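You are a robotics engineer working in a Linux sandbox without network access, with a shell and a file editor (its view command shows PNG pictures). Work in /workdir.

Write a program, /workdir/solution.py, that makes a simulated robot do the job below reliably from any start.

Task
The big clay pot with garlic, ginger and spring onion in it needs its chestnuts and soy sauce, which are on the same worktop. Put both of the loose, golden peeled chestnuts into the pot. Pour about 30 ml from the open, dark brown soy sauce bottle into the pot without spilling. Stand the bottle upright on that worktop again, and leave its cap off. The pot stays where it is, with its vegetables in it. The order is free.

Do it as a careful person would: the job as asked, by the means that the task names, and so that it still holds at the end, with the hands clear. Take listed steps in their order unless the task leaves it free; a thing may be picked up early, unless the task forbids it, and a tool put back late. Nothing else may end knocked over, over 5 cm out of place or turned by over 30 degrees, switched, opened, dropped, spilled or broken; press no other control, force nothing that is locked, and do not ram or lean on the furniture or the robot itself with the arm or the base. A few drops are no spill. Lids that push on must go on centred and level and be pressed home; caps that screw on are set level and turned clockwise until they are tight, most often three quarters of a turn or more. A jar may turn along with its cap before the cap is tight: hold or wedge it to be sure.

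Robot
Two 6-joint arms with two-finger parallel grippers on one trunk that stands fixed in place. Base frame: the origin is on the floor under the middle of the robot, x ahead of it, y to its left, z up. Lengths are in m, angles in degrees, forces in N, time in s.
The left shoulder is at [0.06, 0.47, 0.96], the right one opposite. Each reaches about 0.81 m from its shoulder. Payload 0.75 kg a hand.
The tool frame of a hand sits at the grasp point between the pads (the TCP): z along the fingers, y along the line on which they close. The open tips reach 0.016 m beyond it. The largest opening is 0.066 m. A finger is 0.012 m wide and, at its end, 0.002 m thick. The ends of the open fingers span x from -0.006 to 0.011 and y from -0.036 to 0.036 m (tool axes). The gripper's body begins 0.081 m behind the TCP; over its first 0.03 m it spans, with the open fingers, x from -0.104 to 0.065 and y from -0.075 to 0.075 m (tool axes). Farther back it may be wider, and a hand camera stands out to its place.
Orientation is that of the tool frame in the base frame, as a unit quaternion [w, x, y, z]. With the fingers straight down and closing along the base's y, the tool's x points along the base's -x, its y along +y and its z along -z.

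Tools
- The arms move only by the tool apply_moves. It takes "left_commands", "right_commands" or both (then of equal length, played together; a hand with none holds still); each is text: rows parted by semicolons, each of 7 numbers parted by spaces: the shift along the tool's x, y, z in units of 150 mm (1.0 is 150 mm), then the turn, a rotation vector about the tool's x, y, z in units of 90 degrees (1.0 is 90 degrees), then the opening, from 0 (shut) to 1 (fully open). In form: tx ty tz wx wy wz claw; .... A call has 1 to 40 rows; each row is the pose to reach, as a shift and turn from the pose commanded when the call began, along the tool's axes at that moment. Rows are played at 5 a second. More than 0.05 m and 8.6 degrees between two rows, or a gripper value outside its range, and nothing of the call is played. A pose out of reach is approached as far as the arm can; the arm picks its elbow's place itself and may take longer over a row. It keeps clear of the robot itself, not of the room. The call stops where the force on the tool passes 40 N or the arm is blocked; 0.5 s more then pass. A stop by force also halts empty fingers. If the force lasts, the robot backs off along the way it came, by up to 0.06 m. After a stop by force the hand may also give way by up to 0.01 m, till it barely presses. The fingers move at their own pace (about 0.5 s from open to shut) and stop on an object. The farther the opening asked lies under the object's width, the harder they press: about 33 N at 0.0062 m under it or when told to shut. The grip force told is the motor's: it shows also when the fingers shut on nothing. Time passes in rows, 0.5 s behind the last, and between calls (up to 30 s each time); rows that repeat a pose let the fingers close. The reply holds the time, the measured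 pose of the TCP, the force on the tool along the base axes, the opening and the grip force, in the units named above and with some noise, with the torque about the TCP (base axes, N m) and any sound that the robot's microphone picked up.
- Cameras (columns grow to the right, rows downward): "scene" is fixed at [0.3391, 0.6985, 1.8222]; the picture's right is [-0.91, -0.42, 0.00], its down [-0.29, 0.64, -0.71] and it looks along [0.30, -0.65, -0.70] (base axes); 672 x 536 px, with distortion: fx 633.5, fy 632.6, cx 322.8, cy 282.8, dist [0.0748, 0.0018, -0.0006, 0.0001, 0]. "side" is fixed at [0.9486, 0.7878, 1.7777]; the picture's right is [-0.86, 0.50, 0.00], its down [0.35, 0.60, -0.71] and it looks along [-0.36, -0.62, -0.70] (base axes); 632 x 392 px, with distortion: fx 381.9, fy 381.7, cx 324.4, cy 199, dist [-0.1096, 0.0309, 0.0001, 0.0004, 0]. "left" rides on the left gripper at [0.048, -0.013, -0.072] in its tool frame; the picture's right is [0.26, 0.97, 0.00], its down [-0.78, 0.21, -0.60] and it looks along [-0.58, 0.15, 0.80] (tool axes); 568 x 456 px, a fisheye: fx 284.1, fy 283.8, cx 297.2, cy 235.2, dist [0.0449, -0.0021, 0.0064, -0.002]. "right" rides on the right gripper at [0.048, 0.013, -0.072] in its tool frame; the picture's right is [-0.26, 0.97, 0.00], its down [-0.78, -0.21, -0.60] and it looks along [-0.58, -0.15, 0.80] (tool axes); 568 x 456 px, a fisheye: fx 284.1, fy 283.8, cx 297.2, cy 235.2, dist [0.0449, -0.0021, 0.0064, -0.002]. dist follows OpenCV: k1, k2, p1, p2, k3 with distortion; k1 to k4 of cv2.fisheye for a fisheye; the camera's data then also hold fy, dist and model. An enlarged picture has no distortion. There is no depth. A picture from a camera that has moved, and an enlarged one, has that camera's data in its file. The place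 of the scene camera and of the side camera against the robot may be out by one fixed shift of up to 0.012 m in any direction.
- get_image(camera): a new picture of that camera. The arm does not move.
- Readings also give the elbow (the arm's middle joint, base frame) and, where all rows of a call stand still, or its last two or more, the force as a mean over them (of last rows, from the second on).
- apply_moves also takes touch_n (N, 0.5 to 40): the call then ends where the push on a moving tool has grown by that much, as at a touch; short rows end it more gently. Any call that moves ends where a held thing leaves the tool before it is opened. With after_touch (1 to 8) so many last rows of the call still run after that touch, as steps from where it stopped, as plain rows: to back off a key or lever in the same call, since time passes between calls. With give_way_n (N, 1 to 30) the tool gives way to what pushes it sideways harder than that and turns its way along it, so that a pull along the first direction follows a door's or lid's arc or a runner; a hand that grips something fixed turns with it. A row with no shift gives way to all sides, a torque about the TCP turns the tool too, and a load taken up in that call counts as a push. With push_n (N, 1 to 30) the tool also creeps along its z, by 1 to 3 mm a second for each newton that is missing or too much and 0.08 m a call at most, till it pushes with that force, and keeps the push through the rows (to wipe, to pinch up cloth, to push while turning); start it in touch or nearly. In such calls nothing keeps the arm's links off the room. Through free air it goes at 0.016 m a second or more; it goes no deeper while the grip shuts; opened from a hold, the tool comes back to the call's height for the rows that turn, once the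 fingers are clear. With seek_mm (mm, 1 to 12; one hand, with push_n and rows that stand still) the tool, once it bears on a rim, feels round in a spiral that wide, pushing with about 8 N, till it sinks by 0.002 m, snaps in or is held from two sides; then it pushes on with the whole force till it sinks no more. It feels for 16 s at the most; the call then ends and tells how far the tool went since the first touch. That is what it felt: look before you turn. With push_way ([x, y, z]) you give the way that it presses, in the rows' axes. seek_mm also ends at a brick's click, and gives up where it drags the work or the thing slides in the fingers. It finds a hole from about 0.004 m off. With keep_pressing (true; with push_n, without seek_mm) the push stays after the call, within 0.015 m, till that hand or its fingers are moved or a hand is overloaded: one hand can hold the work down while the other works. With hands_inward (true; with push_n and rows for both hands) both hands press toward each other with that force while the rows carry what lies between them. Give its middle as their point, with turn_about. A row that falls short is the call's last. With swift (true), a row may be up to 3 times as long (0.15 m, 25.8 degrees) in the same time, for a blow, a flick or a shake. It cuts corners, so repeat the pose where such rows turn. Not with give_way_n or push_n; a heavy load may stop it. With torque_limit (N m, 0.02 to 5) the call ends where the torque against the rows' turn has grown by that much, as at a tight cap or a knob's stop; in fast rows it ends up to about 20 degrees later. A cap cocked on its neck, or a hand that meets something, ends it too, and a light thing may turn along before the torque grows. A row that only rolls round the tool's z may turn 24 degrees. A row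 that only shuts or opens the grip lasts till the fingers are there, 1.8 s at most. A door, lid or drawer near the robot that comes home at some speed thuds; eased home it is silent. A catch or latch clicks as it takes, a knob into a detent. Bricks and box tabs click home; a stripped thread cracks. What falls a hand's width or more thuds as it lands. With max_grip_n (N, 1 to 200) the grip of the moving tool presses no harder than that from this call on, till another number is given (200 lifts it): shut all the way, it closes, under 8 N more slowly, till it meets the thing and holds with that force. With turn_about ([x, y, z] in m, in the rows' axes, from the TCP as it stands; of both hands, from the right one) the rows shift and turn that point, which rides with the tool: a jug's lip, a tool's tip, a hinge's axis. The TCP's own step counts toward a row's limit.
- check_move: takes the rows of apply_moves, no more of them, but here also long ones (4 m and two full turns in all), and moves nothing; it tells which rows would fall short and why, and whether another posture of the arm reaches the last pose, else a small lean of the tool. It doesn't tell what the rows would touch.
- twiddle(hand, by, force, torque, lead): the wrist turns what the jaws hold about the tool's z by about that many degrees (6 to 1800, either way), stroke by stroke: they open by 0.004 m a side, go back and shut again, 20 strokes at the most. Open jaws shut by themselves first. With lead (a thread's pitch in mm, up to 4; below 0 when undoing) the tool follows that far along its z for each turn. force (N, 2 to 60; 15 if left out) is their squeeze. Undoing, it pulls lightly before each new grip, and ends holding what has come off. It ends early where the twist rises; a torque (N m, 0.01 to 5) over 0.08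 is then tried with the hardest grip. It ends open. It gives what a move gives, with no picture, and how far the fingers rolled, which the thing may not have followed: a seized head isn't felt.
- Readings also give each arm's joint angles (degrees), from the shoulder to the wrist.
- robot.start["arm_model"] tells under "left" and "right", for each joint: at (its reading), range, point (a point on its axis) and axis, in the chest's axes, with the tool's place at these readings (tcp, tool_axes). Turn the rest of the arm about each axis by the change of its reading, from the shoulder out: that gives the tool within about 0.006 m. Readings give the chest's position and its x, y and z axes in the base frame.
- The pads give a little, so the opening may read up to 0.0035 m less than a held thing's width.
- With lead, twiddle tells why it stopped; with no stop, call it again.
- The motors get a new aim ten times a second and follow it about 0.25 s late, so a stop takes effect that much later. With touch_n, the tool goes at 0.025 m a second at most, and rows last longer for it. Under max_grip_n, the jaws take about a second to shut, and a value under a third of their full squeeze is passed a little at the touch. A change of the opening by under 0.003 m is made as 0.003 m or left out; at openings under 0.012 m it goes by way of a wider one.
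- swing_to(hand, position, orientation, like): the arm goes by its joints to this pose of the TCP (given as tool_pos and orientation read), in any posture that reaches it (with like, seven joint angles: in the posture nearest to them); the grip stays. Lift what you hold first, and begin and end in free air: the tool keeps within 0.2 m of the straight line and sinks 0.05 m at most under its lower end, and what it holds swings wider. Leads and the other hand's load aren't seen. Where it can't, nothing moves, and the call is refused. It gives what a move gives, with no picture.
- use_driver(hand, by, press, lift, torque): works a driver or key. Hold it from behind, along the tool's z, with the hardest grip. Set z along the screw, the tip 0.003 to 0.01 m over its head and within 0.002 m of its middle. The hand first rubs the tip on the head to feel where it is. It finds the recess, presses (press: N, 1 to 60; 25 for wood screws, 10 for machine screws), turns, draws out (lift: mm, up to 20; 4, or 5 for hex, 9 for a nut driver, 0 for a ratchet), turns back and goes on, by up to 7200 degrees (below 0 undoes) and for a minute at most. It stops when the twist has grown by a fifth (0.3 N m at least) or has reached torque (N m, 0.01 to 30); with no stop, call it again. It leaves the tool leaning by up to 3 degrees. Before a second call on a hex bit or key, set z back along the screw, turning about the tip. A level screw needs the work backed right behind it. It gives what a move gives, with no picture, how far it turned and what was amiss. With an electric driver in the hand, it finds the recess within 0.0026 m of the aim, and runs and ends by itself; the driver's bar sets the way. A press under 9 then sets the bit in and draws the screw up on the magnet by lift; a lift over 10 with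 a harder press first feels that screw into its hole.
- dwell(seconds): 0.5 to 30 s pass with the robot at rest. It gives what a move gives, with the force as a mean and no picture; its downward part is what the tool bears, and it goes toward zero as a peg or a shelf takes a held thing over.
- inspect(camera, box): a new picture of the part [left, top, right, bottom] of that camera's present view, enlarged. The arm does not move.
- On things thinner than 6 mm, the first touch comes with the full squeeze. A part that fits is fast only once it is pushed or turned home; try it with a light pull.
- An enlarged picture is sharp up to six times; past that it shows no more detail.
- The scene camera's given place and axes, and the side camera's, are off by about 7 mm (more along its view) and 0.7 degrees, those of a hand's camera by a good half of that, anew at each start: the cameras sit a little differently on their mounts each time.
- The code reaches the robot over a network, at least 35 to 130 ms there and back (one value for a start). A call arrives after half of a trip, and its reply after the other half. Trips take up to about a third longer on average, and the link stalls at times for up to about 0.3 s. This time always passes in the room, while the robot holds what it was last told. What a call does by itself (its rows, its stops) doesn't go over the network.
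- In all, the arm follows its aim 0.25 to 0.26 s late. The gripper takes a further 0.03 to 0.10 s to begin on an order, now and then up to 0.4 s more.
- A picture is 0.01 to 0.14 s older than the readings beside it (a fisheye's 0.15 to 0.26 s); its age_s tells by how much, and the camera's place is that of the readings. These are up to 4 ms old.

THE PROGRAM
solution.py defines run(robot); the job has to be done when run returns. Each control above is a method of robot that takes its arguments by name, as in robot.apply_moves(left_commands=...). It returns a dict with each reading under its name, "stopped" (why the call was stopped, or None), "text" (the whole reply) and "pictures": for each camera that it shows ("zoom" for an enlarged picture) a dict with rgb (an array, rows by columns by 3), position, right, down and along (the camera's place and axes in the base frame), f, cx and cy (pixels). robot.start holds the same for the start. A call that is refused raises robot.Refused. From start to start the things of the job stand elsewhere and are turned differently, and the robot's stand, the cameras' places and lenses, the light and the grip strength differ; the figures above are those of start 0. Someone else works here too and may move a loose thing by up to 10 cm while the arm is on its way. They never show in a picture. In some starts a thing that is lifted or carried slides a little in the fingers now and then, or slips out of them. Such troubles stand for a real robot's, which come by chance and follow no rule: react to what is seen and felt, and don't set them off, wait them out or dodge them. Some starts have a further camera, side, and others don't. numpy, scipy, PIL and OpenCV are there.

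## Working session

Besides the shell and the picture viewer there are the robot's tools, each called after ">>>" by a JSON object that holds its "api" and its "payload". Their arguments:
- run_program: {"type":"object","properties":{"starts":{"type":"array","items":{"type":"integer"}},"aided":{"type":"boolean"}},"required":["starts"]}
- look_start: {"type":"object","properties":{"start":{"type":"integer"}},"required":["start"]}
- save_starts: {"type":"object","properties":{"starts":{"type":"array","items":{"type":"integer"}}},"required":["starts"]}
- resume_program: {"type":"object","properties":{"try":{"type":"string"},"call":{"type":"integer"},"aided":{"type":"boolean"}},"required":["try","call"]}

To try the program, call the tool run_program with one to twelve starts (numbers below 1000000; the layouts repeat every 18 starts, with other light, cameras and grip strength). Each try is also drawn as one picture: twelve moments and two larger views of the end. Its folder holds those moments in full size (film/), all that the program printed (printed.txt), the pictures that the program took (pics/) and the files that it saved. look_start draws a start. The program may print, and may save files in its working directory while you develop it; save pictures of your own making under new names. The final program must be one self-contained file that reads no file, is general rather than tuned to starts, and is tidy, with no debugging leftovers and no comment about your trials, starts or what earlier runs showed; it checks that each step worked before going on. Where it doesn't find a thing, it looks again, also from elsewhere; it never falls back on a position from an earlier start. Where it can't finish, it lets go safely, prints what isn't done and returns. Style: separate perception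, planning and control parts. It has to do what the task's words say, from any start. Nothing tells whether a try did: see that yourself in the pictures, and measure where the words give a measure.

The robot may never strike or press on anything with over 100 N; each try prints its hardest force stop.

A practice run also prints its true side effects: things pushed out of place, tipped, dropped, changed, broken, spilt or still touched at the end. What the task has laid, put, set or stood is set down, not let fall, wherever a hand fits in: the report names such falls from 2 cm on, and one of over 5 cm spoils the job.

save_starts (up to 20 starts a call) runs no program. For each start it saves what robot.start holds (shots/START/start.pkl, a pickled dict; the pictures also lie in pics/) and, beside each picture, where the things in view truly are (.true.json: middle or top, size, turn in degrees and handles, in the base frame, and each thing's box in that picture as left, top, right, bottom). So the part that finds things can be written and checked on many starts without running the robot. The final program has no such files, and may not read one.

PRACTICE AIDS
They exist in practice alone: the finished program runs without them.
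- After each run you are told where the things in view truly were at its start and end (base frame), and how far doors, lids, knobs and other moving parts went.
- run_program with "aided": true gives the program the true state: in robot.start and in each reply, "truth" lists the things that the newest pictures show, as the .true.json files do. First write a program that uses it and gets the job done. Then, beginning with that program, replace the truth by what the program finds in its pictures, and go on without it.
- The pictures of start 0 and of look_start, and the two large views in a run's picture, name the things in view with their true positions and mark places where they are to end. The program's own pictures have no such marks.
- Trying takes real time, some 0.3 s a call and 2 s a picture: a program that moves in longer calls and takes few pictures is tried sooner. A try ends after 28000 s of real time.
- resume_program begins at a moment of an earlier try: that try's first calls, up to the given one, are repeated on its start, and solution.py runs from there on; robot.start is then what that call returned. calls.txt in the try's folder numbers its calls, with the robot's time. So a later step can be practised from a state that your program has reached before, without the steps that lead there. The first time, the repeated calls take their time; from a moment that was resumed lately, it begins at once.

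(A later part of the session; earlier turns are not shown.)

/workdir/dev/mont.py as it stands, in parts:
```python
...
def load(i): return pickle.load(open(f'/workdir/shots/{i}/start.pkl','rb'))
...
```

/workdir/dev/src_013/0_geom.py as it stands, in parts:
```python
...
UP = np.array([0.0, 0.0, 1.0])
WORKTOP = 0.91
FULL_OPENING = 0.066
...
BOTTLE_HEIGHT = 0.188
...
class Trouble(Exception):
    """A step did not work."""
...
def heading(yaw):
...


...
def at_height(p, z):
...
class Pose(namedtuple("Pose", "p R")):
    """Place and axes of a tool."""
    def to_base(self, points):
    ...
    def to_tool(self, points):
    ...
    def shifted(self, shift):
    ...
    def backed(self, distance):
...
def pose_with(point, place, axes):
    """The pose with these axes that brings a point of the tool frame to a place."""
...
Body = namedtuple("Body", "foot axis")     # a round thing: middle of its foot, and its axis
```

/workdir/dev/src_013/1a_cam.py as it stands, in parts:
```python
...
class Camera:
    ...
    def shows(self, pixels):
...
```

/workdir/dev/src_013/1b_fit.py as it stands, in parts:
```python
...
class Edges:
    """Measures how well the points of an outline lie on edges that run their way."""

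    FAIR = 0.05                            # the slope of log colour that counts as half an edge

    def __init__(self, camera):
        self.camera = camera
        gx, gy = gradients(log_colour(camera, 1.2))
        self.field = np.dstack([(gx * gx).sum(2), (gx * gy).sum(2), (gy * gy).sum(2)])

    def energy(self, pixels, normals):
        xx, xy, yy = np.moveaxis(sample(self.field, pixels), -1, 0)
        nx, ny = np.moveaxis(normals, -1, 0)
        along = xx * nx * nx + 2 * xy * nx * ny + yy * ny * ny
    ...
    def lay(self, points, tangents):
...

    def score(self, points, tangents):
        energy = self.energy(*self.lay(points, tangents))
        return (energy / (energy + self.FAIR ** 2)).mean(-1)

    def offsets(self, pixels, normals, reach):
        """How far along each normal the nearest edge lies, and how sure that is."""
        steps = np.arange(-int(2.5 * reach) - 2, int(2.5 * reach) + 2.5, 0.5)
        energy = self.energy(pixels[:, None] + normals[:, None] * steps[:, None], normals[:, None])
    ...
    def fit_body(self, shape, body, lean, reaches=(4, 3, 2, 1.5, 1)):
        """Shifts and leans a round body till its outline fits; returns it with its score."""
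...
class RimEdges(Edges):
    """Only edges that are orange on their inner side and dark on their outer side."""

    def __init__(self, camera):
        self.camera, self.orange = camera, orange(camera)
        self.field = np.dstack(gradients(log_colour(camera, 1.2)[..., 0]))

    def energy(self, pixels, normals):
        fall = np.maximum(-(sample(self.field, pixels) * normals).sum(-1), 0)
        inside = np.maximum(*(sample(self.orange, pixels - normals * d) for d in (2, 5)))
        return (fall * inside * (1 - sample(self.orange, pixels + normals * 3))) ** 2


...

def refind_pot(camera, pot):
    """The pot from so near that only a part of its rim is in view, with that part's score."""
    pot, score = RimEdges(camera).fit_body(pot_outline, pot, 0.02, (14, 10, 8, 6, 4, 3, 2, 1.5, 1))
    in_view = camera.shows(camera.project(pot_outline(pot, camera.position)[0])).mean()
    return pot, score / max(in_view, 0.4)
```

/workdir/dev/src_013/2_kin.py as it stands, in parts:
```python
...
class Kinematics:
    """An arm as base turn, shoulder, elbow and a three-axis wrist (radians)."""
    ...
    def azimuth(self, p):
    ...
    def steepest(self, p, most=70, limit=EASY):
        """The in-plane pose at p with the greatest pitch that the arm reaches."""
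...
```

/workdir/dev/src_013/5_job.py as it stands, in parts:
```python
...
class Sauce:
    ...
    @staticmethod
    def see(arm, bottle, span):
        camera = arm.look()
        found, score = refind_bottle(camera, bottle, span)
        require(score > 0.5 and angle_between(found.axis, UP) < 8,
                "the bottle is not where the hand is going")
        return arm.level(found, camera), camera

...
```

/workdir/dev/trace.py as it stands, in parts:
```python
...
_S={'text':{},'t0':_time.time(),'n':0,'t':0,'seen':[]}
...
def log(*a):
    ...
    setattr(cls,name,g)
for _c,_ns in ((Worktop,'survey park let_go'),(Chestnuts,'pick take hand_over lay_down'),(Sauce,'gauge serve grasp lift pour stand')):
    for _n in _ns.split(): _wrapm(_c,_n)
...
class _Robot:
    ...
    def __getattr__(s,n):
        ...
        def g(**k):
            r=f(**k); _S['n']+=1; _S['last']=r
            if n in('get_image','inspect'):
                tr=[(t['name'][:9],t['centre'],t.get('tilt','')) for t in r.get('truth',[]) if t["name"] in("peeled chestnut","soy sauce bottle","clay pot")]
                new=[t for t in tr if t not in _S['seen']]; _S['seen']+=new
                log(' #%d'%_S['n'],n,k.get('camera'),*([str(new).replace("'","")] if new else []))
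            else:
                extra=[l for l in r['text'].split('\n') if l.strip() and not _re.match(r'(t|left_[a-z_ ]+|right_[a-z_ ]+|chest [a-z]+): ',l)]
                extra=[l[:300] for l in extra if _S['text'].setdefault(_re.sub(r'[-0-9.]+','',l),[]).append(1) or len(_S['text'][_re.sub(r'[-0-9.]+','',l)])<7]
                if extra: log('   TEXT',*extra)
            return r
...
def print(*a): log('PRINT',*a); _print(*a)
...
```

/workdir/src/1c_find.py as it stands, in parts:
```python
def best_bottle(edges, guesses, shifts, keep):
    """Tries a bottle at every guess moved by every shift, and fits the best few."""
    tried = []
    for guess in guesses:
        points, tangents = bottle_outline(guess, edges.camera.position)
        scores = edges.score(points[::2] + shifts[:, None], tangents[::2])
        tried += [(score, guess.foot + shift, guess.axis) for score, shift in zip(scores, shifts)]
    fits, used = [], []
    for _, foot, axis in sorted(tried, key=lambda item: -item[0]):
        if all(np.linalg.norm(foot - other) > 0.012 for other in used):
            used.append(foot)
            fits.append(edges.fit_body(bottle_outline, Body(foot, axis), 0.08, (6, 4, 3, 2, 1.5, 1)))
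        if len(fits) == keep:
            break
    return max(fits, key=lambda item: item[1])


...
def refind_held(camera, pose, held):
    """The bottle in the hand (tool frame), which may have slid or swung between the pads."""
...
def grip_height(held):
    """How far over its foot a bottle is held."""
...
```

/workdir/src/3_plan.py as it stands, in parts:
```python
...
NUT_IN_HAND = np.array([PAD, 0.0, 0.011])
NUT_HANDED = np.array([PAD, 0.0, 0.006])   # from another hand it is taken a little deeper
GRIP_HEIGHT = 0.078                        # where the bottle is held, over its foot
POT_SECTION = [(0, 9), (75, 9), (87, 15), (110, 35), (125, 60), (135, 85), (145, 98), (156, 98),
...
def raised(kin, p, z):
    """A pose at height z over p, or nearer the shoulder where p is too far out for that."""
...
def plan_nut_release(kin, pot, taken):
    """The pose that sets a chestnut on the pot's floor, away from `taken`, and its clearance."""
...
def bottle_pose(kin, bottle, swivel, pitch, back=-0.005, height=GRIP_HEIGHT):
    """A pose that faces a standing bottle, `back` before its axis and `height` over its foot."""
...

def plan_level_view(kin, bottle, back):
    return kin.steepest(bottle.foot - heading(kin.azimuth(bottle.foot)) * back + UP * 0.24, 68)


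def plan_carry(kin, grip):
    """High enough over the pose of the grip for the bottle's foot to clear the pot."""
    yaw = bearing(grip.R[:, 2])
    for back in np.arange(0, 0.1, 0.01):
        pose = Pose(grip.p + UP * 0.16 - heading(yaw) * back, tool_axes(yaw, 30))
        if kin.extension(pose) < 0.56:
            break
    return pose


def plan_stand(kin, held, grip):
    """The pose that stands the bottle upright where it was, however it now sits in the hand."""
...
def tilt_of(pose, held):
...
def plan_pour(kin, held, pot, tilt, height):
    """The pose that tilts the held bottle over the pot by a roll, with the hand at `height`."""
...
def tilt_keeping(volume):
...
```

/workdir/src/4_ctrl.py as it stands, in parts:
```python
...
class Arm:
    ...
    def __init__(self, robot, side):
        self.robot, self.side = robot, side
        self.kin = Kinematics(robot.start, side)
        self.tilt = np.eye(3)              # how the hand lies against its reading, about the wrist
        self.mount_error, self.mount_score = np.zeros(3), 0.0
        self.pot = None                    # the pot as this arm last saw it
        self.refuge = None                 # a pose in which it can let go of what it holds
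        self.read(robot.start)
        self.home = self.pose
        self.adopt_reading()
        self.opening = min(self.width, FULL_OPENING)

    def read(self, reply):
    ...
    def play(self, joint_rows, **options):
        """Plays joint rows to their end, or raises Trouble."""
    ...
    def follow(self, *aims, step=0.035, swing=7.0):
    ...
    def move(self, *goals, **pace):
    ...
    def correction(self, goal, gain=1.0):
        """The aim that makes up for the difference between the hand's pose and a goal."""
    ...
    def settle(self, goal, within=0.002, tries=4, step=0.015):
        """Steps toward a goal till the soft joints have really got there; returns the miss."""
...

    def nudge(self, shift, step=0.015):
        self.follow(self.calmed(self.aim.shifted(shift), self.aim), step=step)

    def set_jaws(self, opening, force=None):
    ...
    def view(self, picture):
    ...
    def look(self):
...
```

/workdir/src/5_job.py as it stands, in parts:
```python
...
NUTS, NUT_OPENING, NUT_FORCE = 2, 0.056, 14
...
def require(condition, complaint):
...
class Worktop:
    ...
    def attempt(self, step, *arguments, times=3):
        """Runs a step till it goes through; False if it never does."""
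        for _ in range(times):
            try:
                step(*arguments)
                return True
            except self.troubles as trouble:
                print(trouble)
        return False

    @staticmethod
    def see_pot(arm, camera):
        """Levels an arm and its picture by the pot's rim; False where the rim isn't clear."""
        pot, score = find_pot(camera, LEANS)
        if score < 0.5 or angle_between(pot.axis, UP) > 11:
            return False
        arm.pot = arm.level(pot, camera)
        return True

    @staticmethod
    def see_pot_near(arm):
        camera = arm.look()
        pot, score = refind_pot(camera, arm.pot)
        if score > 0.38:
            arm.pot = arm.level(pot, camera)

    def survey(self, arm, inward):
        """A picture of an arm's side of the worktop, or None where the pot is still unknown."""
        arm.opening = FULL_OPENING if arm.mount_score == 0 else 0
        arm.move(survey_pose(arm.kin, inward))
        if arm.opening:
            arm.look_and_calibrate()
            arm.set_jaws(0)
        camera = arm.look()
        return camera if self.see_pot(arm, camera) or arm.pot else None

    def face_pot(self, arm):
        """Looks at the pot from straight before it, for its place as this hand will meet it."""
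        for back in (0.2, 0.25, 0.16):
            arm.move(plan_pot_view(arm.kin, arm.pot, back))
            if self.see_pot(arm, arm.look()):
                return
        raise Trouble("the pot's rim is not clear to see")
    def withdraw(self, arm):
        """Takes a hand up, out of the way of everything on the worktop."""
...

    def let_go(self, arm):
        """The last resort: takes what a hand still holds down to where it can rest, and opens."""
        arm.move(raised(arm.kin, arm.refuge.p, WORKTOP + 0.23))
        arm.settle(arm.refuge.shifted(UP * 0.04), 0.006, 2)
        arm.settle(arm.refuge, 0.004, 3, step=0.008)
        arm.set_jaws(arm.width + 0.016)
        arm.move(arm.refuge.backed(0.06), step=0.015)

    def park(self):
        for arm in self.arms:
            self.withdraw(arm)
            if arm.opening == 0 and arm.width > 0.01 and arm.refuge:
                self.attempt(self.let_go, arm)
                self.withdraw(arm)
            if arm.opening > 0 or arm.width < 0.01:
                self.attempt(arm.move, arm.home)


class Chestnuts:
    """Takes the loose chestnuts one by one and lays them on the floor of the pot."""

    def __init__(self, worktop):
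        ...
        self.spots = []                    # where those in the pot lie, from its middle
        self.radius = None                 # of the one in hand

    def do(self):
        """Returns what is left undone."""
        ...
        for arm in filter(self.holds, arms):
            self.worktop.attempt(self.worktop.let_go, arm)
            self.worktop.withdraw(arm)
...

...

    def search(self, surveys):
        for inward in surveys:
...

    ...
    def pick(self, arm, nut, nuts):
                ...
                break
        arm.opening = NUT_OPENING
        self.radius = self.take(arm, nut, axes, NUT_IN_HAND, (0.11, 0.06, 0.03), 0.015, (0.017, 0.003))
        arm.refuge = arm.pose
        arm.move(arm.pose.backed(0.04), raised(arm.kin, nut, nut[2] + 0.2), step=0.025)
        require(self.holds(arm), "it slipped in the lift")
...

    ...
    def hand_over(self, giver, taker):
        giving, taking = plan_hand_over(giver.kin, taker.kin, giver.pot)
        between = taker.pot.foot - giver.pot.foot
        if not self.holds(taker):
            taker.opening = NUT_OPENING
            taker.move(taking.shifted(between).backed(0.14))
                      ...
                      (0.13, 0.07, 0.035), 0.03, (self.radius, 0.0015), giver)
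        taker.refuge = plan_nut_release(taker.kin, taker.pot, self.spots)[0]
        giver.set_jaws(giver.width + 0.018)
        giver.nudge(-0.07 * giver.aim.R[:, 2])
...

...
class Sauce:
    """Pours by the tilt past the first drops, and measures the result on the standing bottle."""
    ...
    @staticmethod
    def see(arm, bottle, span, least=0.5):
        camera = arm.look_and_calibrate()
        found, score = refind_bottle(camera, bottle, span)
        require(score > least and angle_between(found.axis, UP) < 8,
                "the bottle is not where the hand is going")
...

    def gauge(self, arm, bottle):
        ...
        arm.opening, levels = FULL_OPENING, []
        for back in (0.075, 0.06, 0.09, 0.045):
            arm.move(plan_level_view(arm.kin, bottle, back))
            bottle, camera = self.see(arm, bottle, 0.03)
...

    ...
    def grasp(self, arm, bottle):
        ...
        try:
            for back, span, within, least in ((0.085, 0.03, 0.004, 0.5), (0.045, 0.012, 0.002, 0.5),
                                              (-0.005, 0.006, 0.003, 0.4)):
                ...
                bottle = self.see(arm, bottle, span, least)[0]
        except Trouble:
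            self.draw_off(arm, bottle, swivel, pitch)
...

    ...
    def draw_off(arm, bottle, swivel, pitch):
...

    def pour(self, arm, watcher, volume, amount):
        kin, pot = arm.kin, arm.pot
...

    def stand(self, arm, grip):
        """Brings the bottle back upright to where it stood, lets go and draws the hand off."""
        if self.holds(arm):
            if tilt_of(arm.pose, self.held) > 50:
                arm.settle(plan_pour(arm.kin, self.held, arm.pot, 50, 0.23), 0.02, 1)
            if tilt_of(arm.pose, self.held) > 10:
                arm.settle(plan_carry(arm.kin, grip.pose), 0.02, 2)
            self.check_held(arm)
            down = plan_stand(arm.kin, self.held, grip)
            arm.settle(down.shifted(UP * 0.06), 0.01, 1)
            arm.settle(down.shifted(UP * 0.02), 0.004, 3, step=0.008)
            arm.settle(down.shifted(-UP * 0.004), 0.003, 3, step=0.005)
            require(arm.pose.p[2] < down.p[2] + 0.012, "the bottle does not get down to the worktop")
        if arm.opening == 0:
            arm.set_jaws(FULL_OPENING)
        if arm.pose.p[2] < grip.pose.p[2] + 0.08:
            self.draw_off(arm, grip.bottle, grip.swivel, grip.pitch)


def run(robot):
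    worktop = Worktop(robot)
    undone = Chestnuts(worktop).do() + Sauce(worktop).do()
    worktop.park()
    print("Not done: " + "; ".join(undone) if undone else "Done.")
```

View /workdir/dev/v.png

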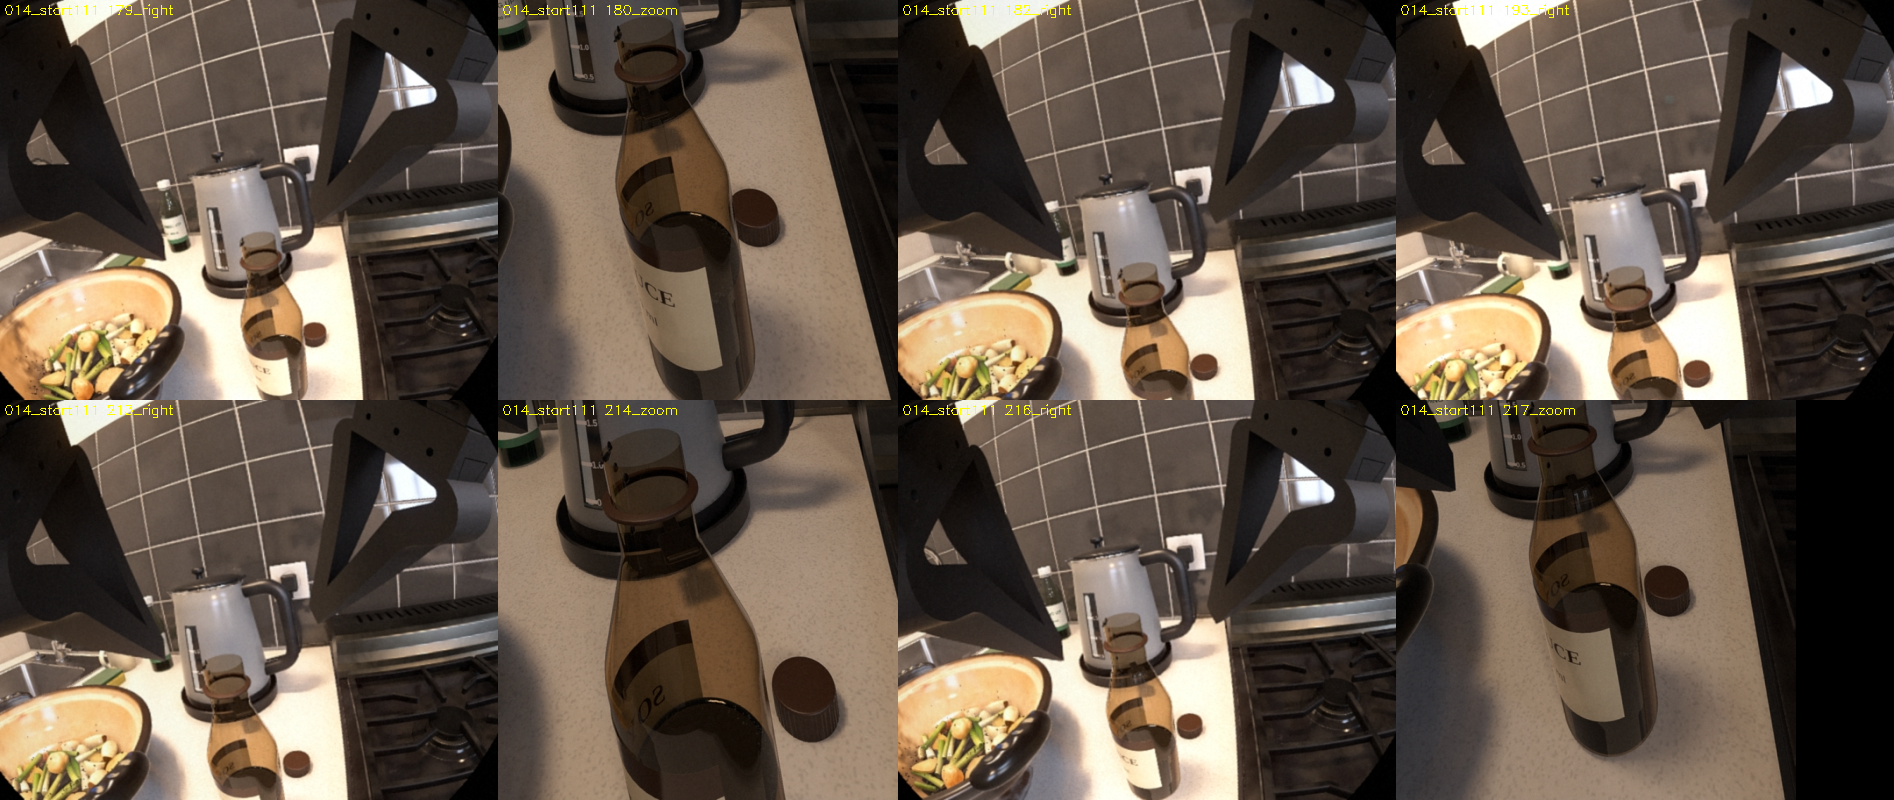

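```bash
cd /workdir && python3 - <<'EOF'
def sub(f,a,b):
    s=open(f).read(); assert s.count(a)==1,(f,a,s.count(a)); open(f,'w').write(s.replace(a,b))
def cut(f,a,b,new):
    s=open(f).read(); i=s.index(a); j=s.index(b,i); open(f,'w').write(s[:i]+new+s[j:])
f='src/1b_fit.py'
sub(f,'''    def score(self, points, tangents):
        energy = self.energy(*self.lay(points, tangents))
        return (energy / (energy + self.FAIR ** 2)).mean(-1)
''','''    def score(self, points, tangents):
        """From 0 to 1; a part of the outline may be out of view."""
        pixels, normals = self.lay(points, tangents)
        energy = self.energy(pixels, normals)
        in_view = np.maximum(self.camera.shows(pixels).mean(-1), self.LEAST_IN_VIEW)
        return (energy / (energy + self.FAIR ** 2)).mean(-1) / in_view
''')
sub(f,'''counts as half an edge
''','''counts as half an edge
    LEAST_IN_VIEW = 0.7
''')
sub(f,'''dark on their outer side."""

''','''dark on their outer side."""

    LEAST_IN_VIEW = 0.4

''')
f='src/1c_find.py'
cut(f,'def refind_pot','def best_bottle','''def refind_pot(camera, pot):
    """The pot near where it is thought to be, with its score."""
    return RimEdges(camera).fit_body(pot_outline, pot, 0.02, (14, 10, 8, 6, 4, 3, 2, 1.5, 1))


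''') if 'def refind_pot' in open(f).read() else cut('src/1b_fit.py','def refind_pot','\n\n\n' ,'''def refind_pot(camera, pot):
    """The pot near where it is thought to be, with its score."""
    return RimEdges(camera).fit_body(pot_outline, pot, 0.02, (14, 10, 8, 6, 4, 3, 2, 1.5, 1))''')
f='src/3_plan.py'
cut(f,'def plan_level_view','def plan_carry','''def plan_level_view(kin, bottle, height):
    """As steeply over the bottle as may be, with its foot still in the hand camera's view."""
    ahead = heading(kin.azimuth(bottle.foot))
    for back in np.arange(0.065, 0.2, 0.005):
        pose = kin.steepest(bottle.foot - ahead * back + UP * height, 68)
        x, _, z = pose.to_tool(bottle.foot - ahead * 0.027) - LENS
        if np.degrees(np.arctan2(x, z)) < 9:
            break
    return pose


''')
sub(f,'''GRIP_HEIGHT = 0.078''','''LENS = np.array([0.048, 0.0, -0.072])
GRIP_HEIGHT = 0.078''')
f='src/4_ctrl.py'
sub(f,'''    def nudge(self''','''    def set_down(self, goal):
        """Sinks toward a goal, and a little past it, till what the hand holds bears on something."""
        for _ in range(24):
            above = self.pose.p[2] - goal.p[2]
            if self.reading.p[2] - self.aim.p[2] > 0.009 or above < -0.012:
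                return
            aim = self.correction(goal, 0.5) if above > 0.008 else self.aim
            self.follow(Pose(at_height(aim.p, self.aim.p[2] - 0.007), aim.R), step=0.008)
        raise Trouble("the %s hand does not get down" % self.side)

    def nudge(self''')
sub(f,'''        self.refuge = None                 # a pose in which it can let go of what it holds
''','')
f='src/5_job.py'
cut(f,'    def let_go','class Chestnuts','''    def park(self):
        for arm in self.arms:
            if arm.opening > 0 or arm.width < 0.01:
                self.withdraw(arm)
                self.attempt(arm.move, arm.home)


''')
sub(f,'''        self.radius = None                 # of the one in hand
''','''        self.radius = None                 # of the one in hand
        self.refuge = {}                   # for each arm, a pose in which it could let go of that
''')
sub(f,"self.worktop.attempt(self.worktop.let_go, arm)","self.worktop.attempt(self.let_go, arm)")
sub(f,'''    def search(self, surveys):''','''    def let_go(self, arm):
        """The last resort: takes a chestnut down to where it can rest, and opens the hand."""
        goal = self.refuge[arm]
        arm.move(raised(arm.kin, goal.p, WORKTOP + 0.23))
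        arm.settle(goal.shifted(UP * 0.04), 0.006, 2)
        arm.settle(goal, 0.004, 3, step=0.008)
        arm.set_jaws(arm.width + 0.016)
        arm.move(goal.backed(0.06), step=0.015)

    def search(self, surveys):''')
sub(f,'''        arm.opening = NUT_OPENING
        self.radius''','''        arm.opening = NUT_OPENING
        self.refuge[arm] = pose_with(NUT_IN_HAND, nut, axes)
        self.radius''')
sub(f,'''        arm.refuge = arm.pose
        arm.move(arm.pose.backed''','''        arm.move(arm.pose.backed''')
sub(f,'''        taker.refuge = plan_nut_release(taker.kin, taker.pot, self.spots)[0]
''','')
sub(f,'''        between = taker.pot.foot - giver.pot.foot
''','''        between = taker.pot.foot - giver.pot.foot
        self.refuge[taker] = plan_nut_release(taker.kin, taker.pot, self.spots)[0]
''')
sub(f,'''        arm.refuge = arm.pose
''','')
sub(f,'''        for back in (0.075, 0.06, 0.09, 0.045):
            arm.move(plan_level_view(arm.kin, bottle, back))''','''        for height in (0.245, 0.27, 0.225, 0.295):
            arm.move(plan_level_view(arm.kin, bottle, height))''')
cut(f,'''            for back, span, within, least''','''        except Trouble:''','''            for back, span, within in ((0.085, 0.03, 0.004), (0.045, 0.012, 0.002),
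                                       (-0.005, 0.006, 0.003)):
                arm.settle(bottle_pose(arm.kin, bottle, swivel, pitch, back), within, 3)
                bottle = self.see(arm, bottle, span)[0]
''')
sub(f,"def see(arm, bottle, span, least=0.5):","def see(arm, bottle, span):")
sub(f,"score > least and","score > 0.48 and")
cut(f,'''    @staticmethod
    def holds(arm):
        return arm.opening == 0 and 0.044''','    def pour(','''    @staticmethod
    def holds(arm):
        """Whether the fingers are on the bottle at all, be it by the neck."""
        return arm.opening == 0 and arm.width > 0.015

    def see_held(self, arm):
        held, score = refind_held(arm.look(), arm.pose, self.held)
        if score > 0.45:
            self.held = held
        return score > 0.45

    def check_held(self, arm):
        """Raises Trouble unless the bottle is seen to sit well in the hand."""
        require(self.holds(arm), "the bottle slipped from the fingers")
        require(self.see_held(arm) or self.see_held(arm), "the bottle is not clear to see in the hand")
        require(grip_height(self.held) < GRIP_HEIGHT + 0.02, "the bottle slid down in the fingers")

    def lift(self, arm, grip):
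        require(arm.width > 0.044, "the fingers missed the bottle")
        arm.follow(grip.aim.shifted(UP * 0.06), step=0.012)
        self.check_held(arm)
        arm.settle(plan_carry(arm.kin, grip.pose), 0.012, 3)
        self.check_held(arm)

''')
cut(f,'''        tip(-8)
''','def run(robot)','''        tip(-8)

    def stand(self, arm, grip):
        """Brings the bottle back upright to where it stood, lets go and draws the hand off."""
        if self.holds(arm) and tilt_of(arm.pose, self.held) > 55:
            arm.settle(plan_pour(arm.kin, self.held, arm.pot, 50, 0.23), 0.02, 1)
        if self.holds(arm) and arm.pose.p[2] > grip.pose.p[2] + 0.09:
            arm.settle(plan_carry(arm.kin, grip.pose), 0.02, 2)
            self.see_held(arm)
            arm.settle(plan_stand(arm.kin, self.held, grip).shifted(UP * 0.055), 0.01, 1)
        if self.holds(arm):
            self.see_held(arm)
            down = plan_stand(arm.kin, self.held, grip)
            if arm.pose.p[2] > down.p[2] + 0.03:
                arm.settle(down.shifted(UP * 0.022), 0.005, 2, step=0.008)
            arm.set_down(down)
        if arm.opening == 0:
            arm.set_jaws(FULL_OPENING)
        if arm.pose.p[2] < grip.pose.p[2] + 0.12:
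            self.draw_off(arm, grip.bottle, grip.swivel, grip.pitch)


''')
f='dev/trace.py'
sub(f,"'survey park let_go'","'survey park'")
sub(f,"'pick take hand_over lay_down'","'pick take hand_over lay_down let_go'")
sub(f,"log(' #%d'%_S['n'],n,k.get('camera'),","log(' #%d'%_S['n'],n,k.get('camera'),'@%.2f'%(r['t']-list(r['pictures'].values())[0].get('age_s',0)) if n=='inspect' else '',")
sub(f,"r'(t|left_[a-z_ ]+|right_[a-z_ ]+|chest [a-z]+): '","r'(t|left_[a-z_ ]+|right_[a-z_ ]+|chest [a-z]+): |\\w+ joints allow'")
EOF
cat > dev/flow.py <<'EOF'

def _pour(self, arm, watcher, volume, amount):
        kin, pot = arm.kin, arm.pot
        expected = tilt_keeping(volume)
        log('== pour',arm,watcher,volume)
        arm.settle(plan_pour(kin, self.held, pot, 55, 0.22), 0.02, 1)
        goal = plan_pour(kin, self.held, pot, expected - 10, 0.18)
        arm.settle(goal, 0.006, 3, step=0.01)
        self.check_held(arm)
        held = self.held
        spot = watcher.pot.foot + goal.to_base(held.foot + held.axis * BOTTLE_HEIGHT) - pot.foot
        wide = watcher.look()
        box = [at_height(spot, watcher.pot.foot[2]) + [x, y, z]
               for x in (-0.05, 0.05) for y in (-0.05, 0.05) for z in (0.02, 0.15)]
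        import pickle
        rec=dict(pot=tuple(watcher.pot),spot=spot,volume=volume,cams=[],tilts=[],held=tuple(held))
        def shot():
            r=watcher.robot.inspect(camera=watcher.side, box=wide.box(box)); c=watcher.view(r['pictures']['zoom']); arm.read(r)
            rec['cams'].append((r['t']-r['pictures']['zoom'].get('age_s',0),dict(c.__dict__,rgb=None))); rec['tilts'].append((r['t'],tilt_of(arm.pose,held)))
        def tip(angle):
            rec['tilts'].append((arm.reply['t'],tilt_of(arm.pose,held)))
            arm.play([arm.q - np.r_[np.zeros(5), kin.inward * np.radians(angle)]]); rec['tilts'].append((arm.reply['t'],tilt_of(arm.pose,held)))
            return tilt_of(arm.pose, held)
        tilt=tip(expected-2-tilt_of(arm.pose,held)); shot()
        top=expected+3.6
        while tilt<top-.2:
            tilt=tip(0.5); shot()
            if tilt>expected: _time.sleep(.25); shot()
        for _ in range(12):
            _time.sleep(.35); shot()
        tip(-8)
        pickle.dump(rec,open('flow.pkl','wb'))
Sauce.pour=_pour
DOSE_SLACK=29
Chestnuts.do=lambda s:[]
EOF
./mk.sh dev/trace.py dev/flow.py; python3 -c "
import json;print(json.load(open('/workdir/runs/014_start111/pics/180_zoom.json')))"; python3 - <<'EOF'
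exec(open('/workdir/dev/lib.py').read())
st=pickle.load(open(sorted(glob.glob('/workdir/shots/*/start.pkl'))[0],'rb')); k=Kinematics(st,'right')
for b in ([.672,-.19],[.58,-.21],[.66,-.32],[.56,-.3],[.72,-.2]):
    B=Body(np.array([*b,.91]),UP); o=[]
    for h in (0.245, 0.27, 0.225, 0.295):
        p=plan_level_view(k,B,h); c=p.to_base(LENS)-B.foot; r=np.hypot(*c[:2])
        o.append('back %.3f pitch %.0f elev %.0f'%(np.hypot(*(p.p-B.foot)[:2]),np.degrees(np.arcsin(-p.R[2,2])),np.degrees(np.arctan2(c[2]-.06,r+.026))))
    print(b,o)
EOF
```

```text
{'position': [0.5187, -0.2353, 1.1693], 'right': [-0.2375, 0.954, 0.1831], 'down': [0.2859, -0.1115, 0.9518], 'along': [0.9284, 0.2784, -0.2463], 'f': 583.7, 'cx': 409.2, 'cy': 640.6, 'age_s': 0.212}
[0.672, -0.19] ['back 0.095 pitch 53 elev 47', 'back 0.110 pitch 52 elev 47', 'back 0.085 pitch 54 elev 45', 'back 0.130 pitch 51 elev 48']
[0.58, -0.21] ['back 0.065 pitch 67 elev 55', 'back 0.065 pitch 62 elev 56', 'back 0.065 pitch 68 elev 53', 'back 0.080 pitch 60 elev 56']
[0.66, -0.32] ['back 0.070 pitch 59 elev 52', 'back 0.085 pitch 58 elev 52', 'back 0.065 pitch 62 elev 51', 'back 0.100 pitch 56 elev 52']
[0.56, -0.3] ['back 0.065 pitch 68 elev 55', 'back 0.065 pitch 68 elev 58', 'back 0.065 pitch 68 elev 53', 'back 0.065 pitch 68 elev 60']
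[0.72, -0.2] ['back 0.120 pitch 49 elev 42', 'back 0.135 pitch 48 elev 43', 'back 0.105 pitch 49 elev 41', 'back 0.155 pitch 48 elev 44']
```

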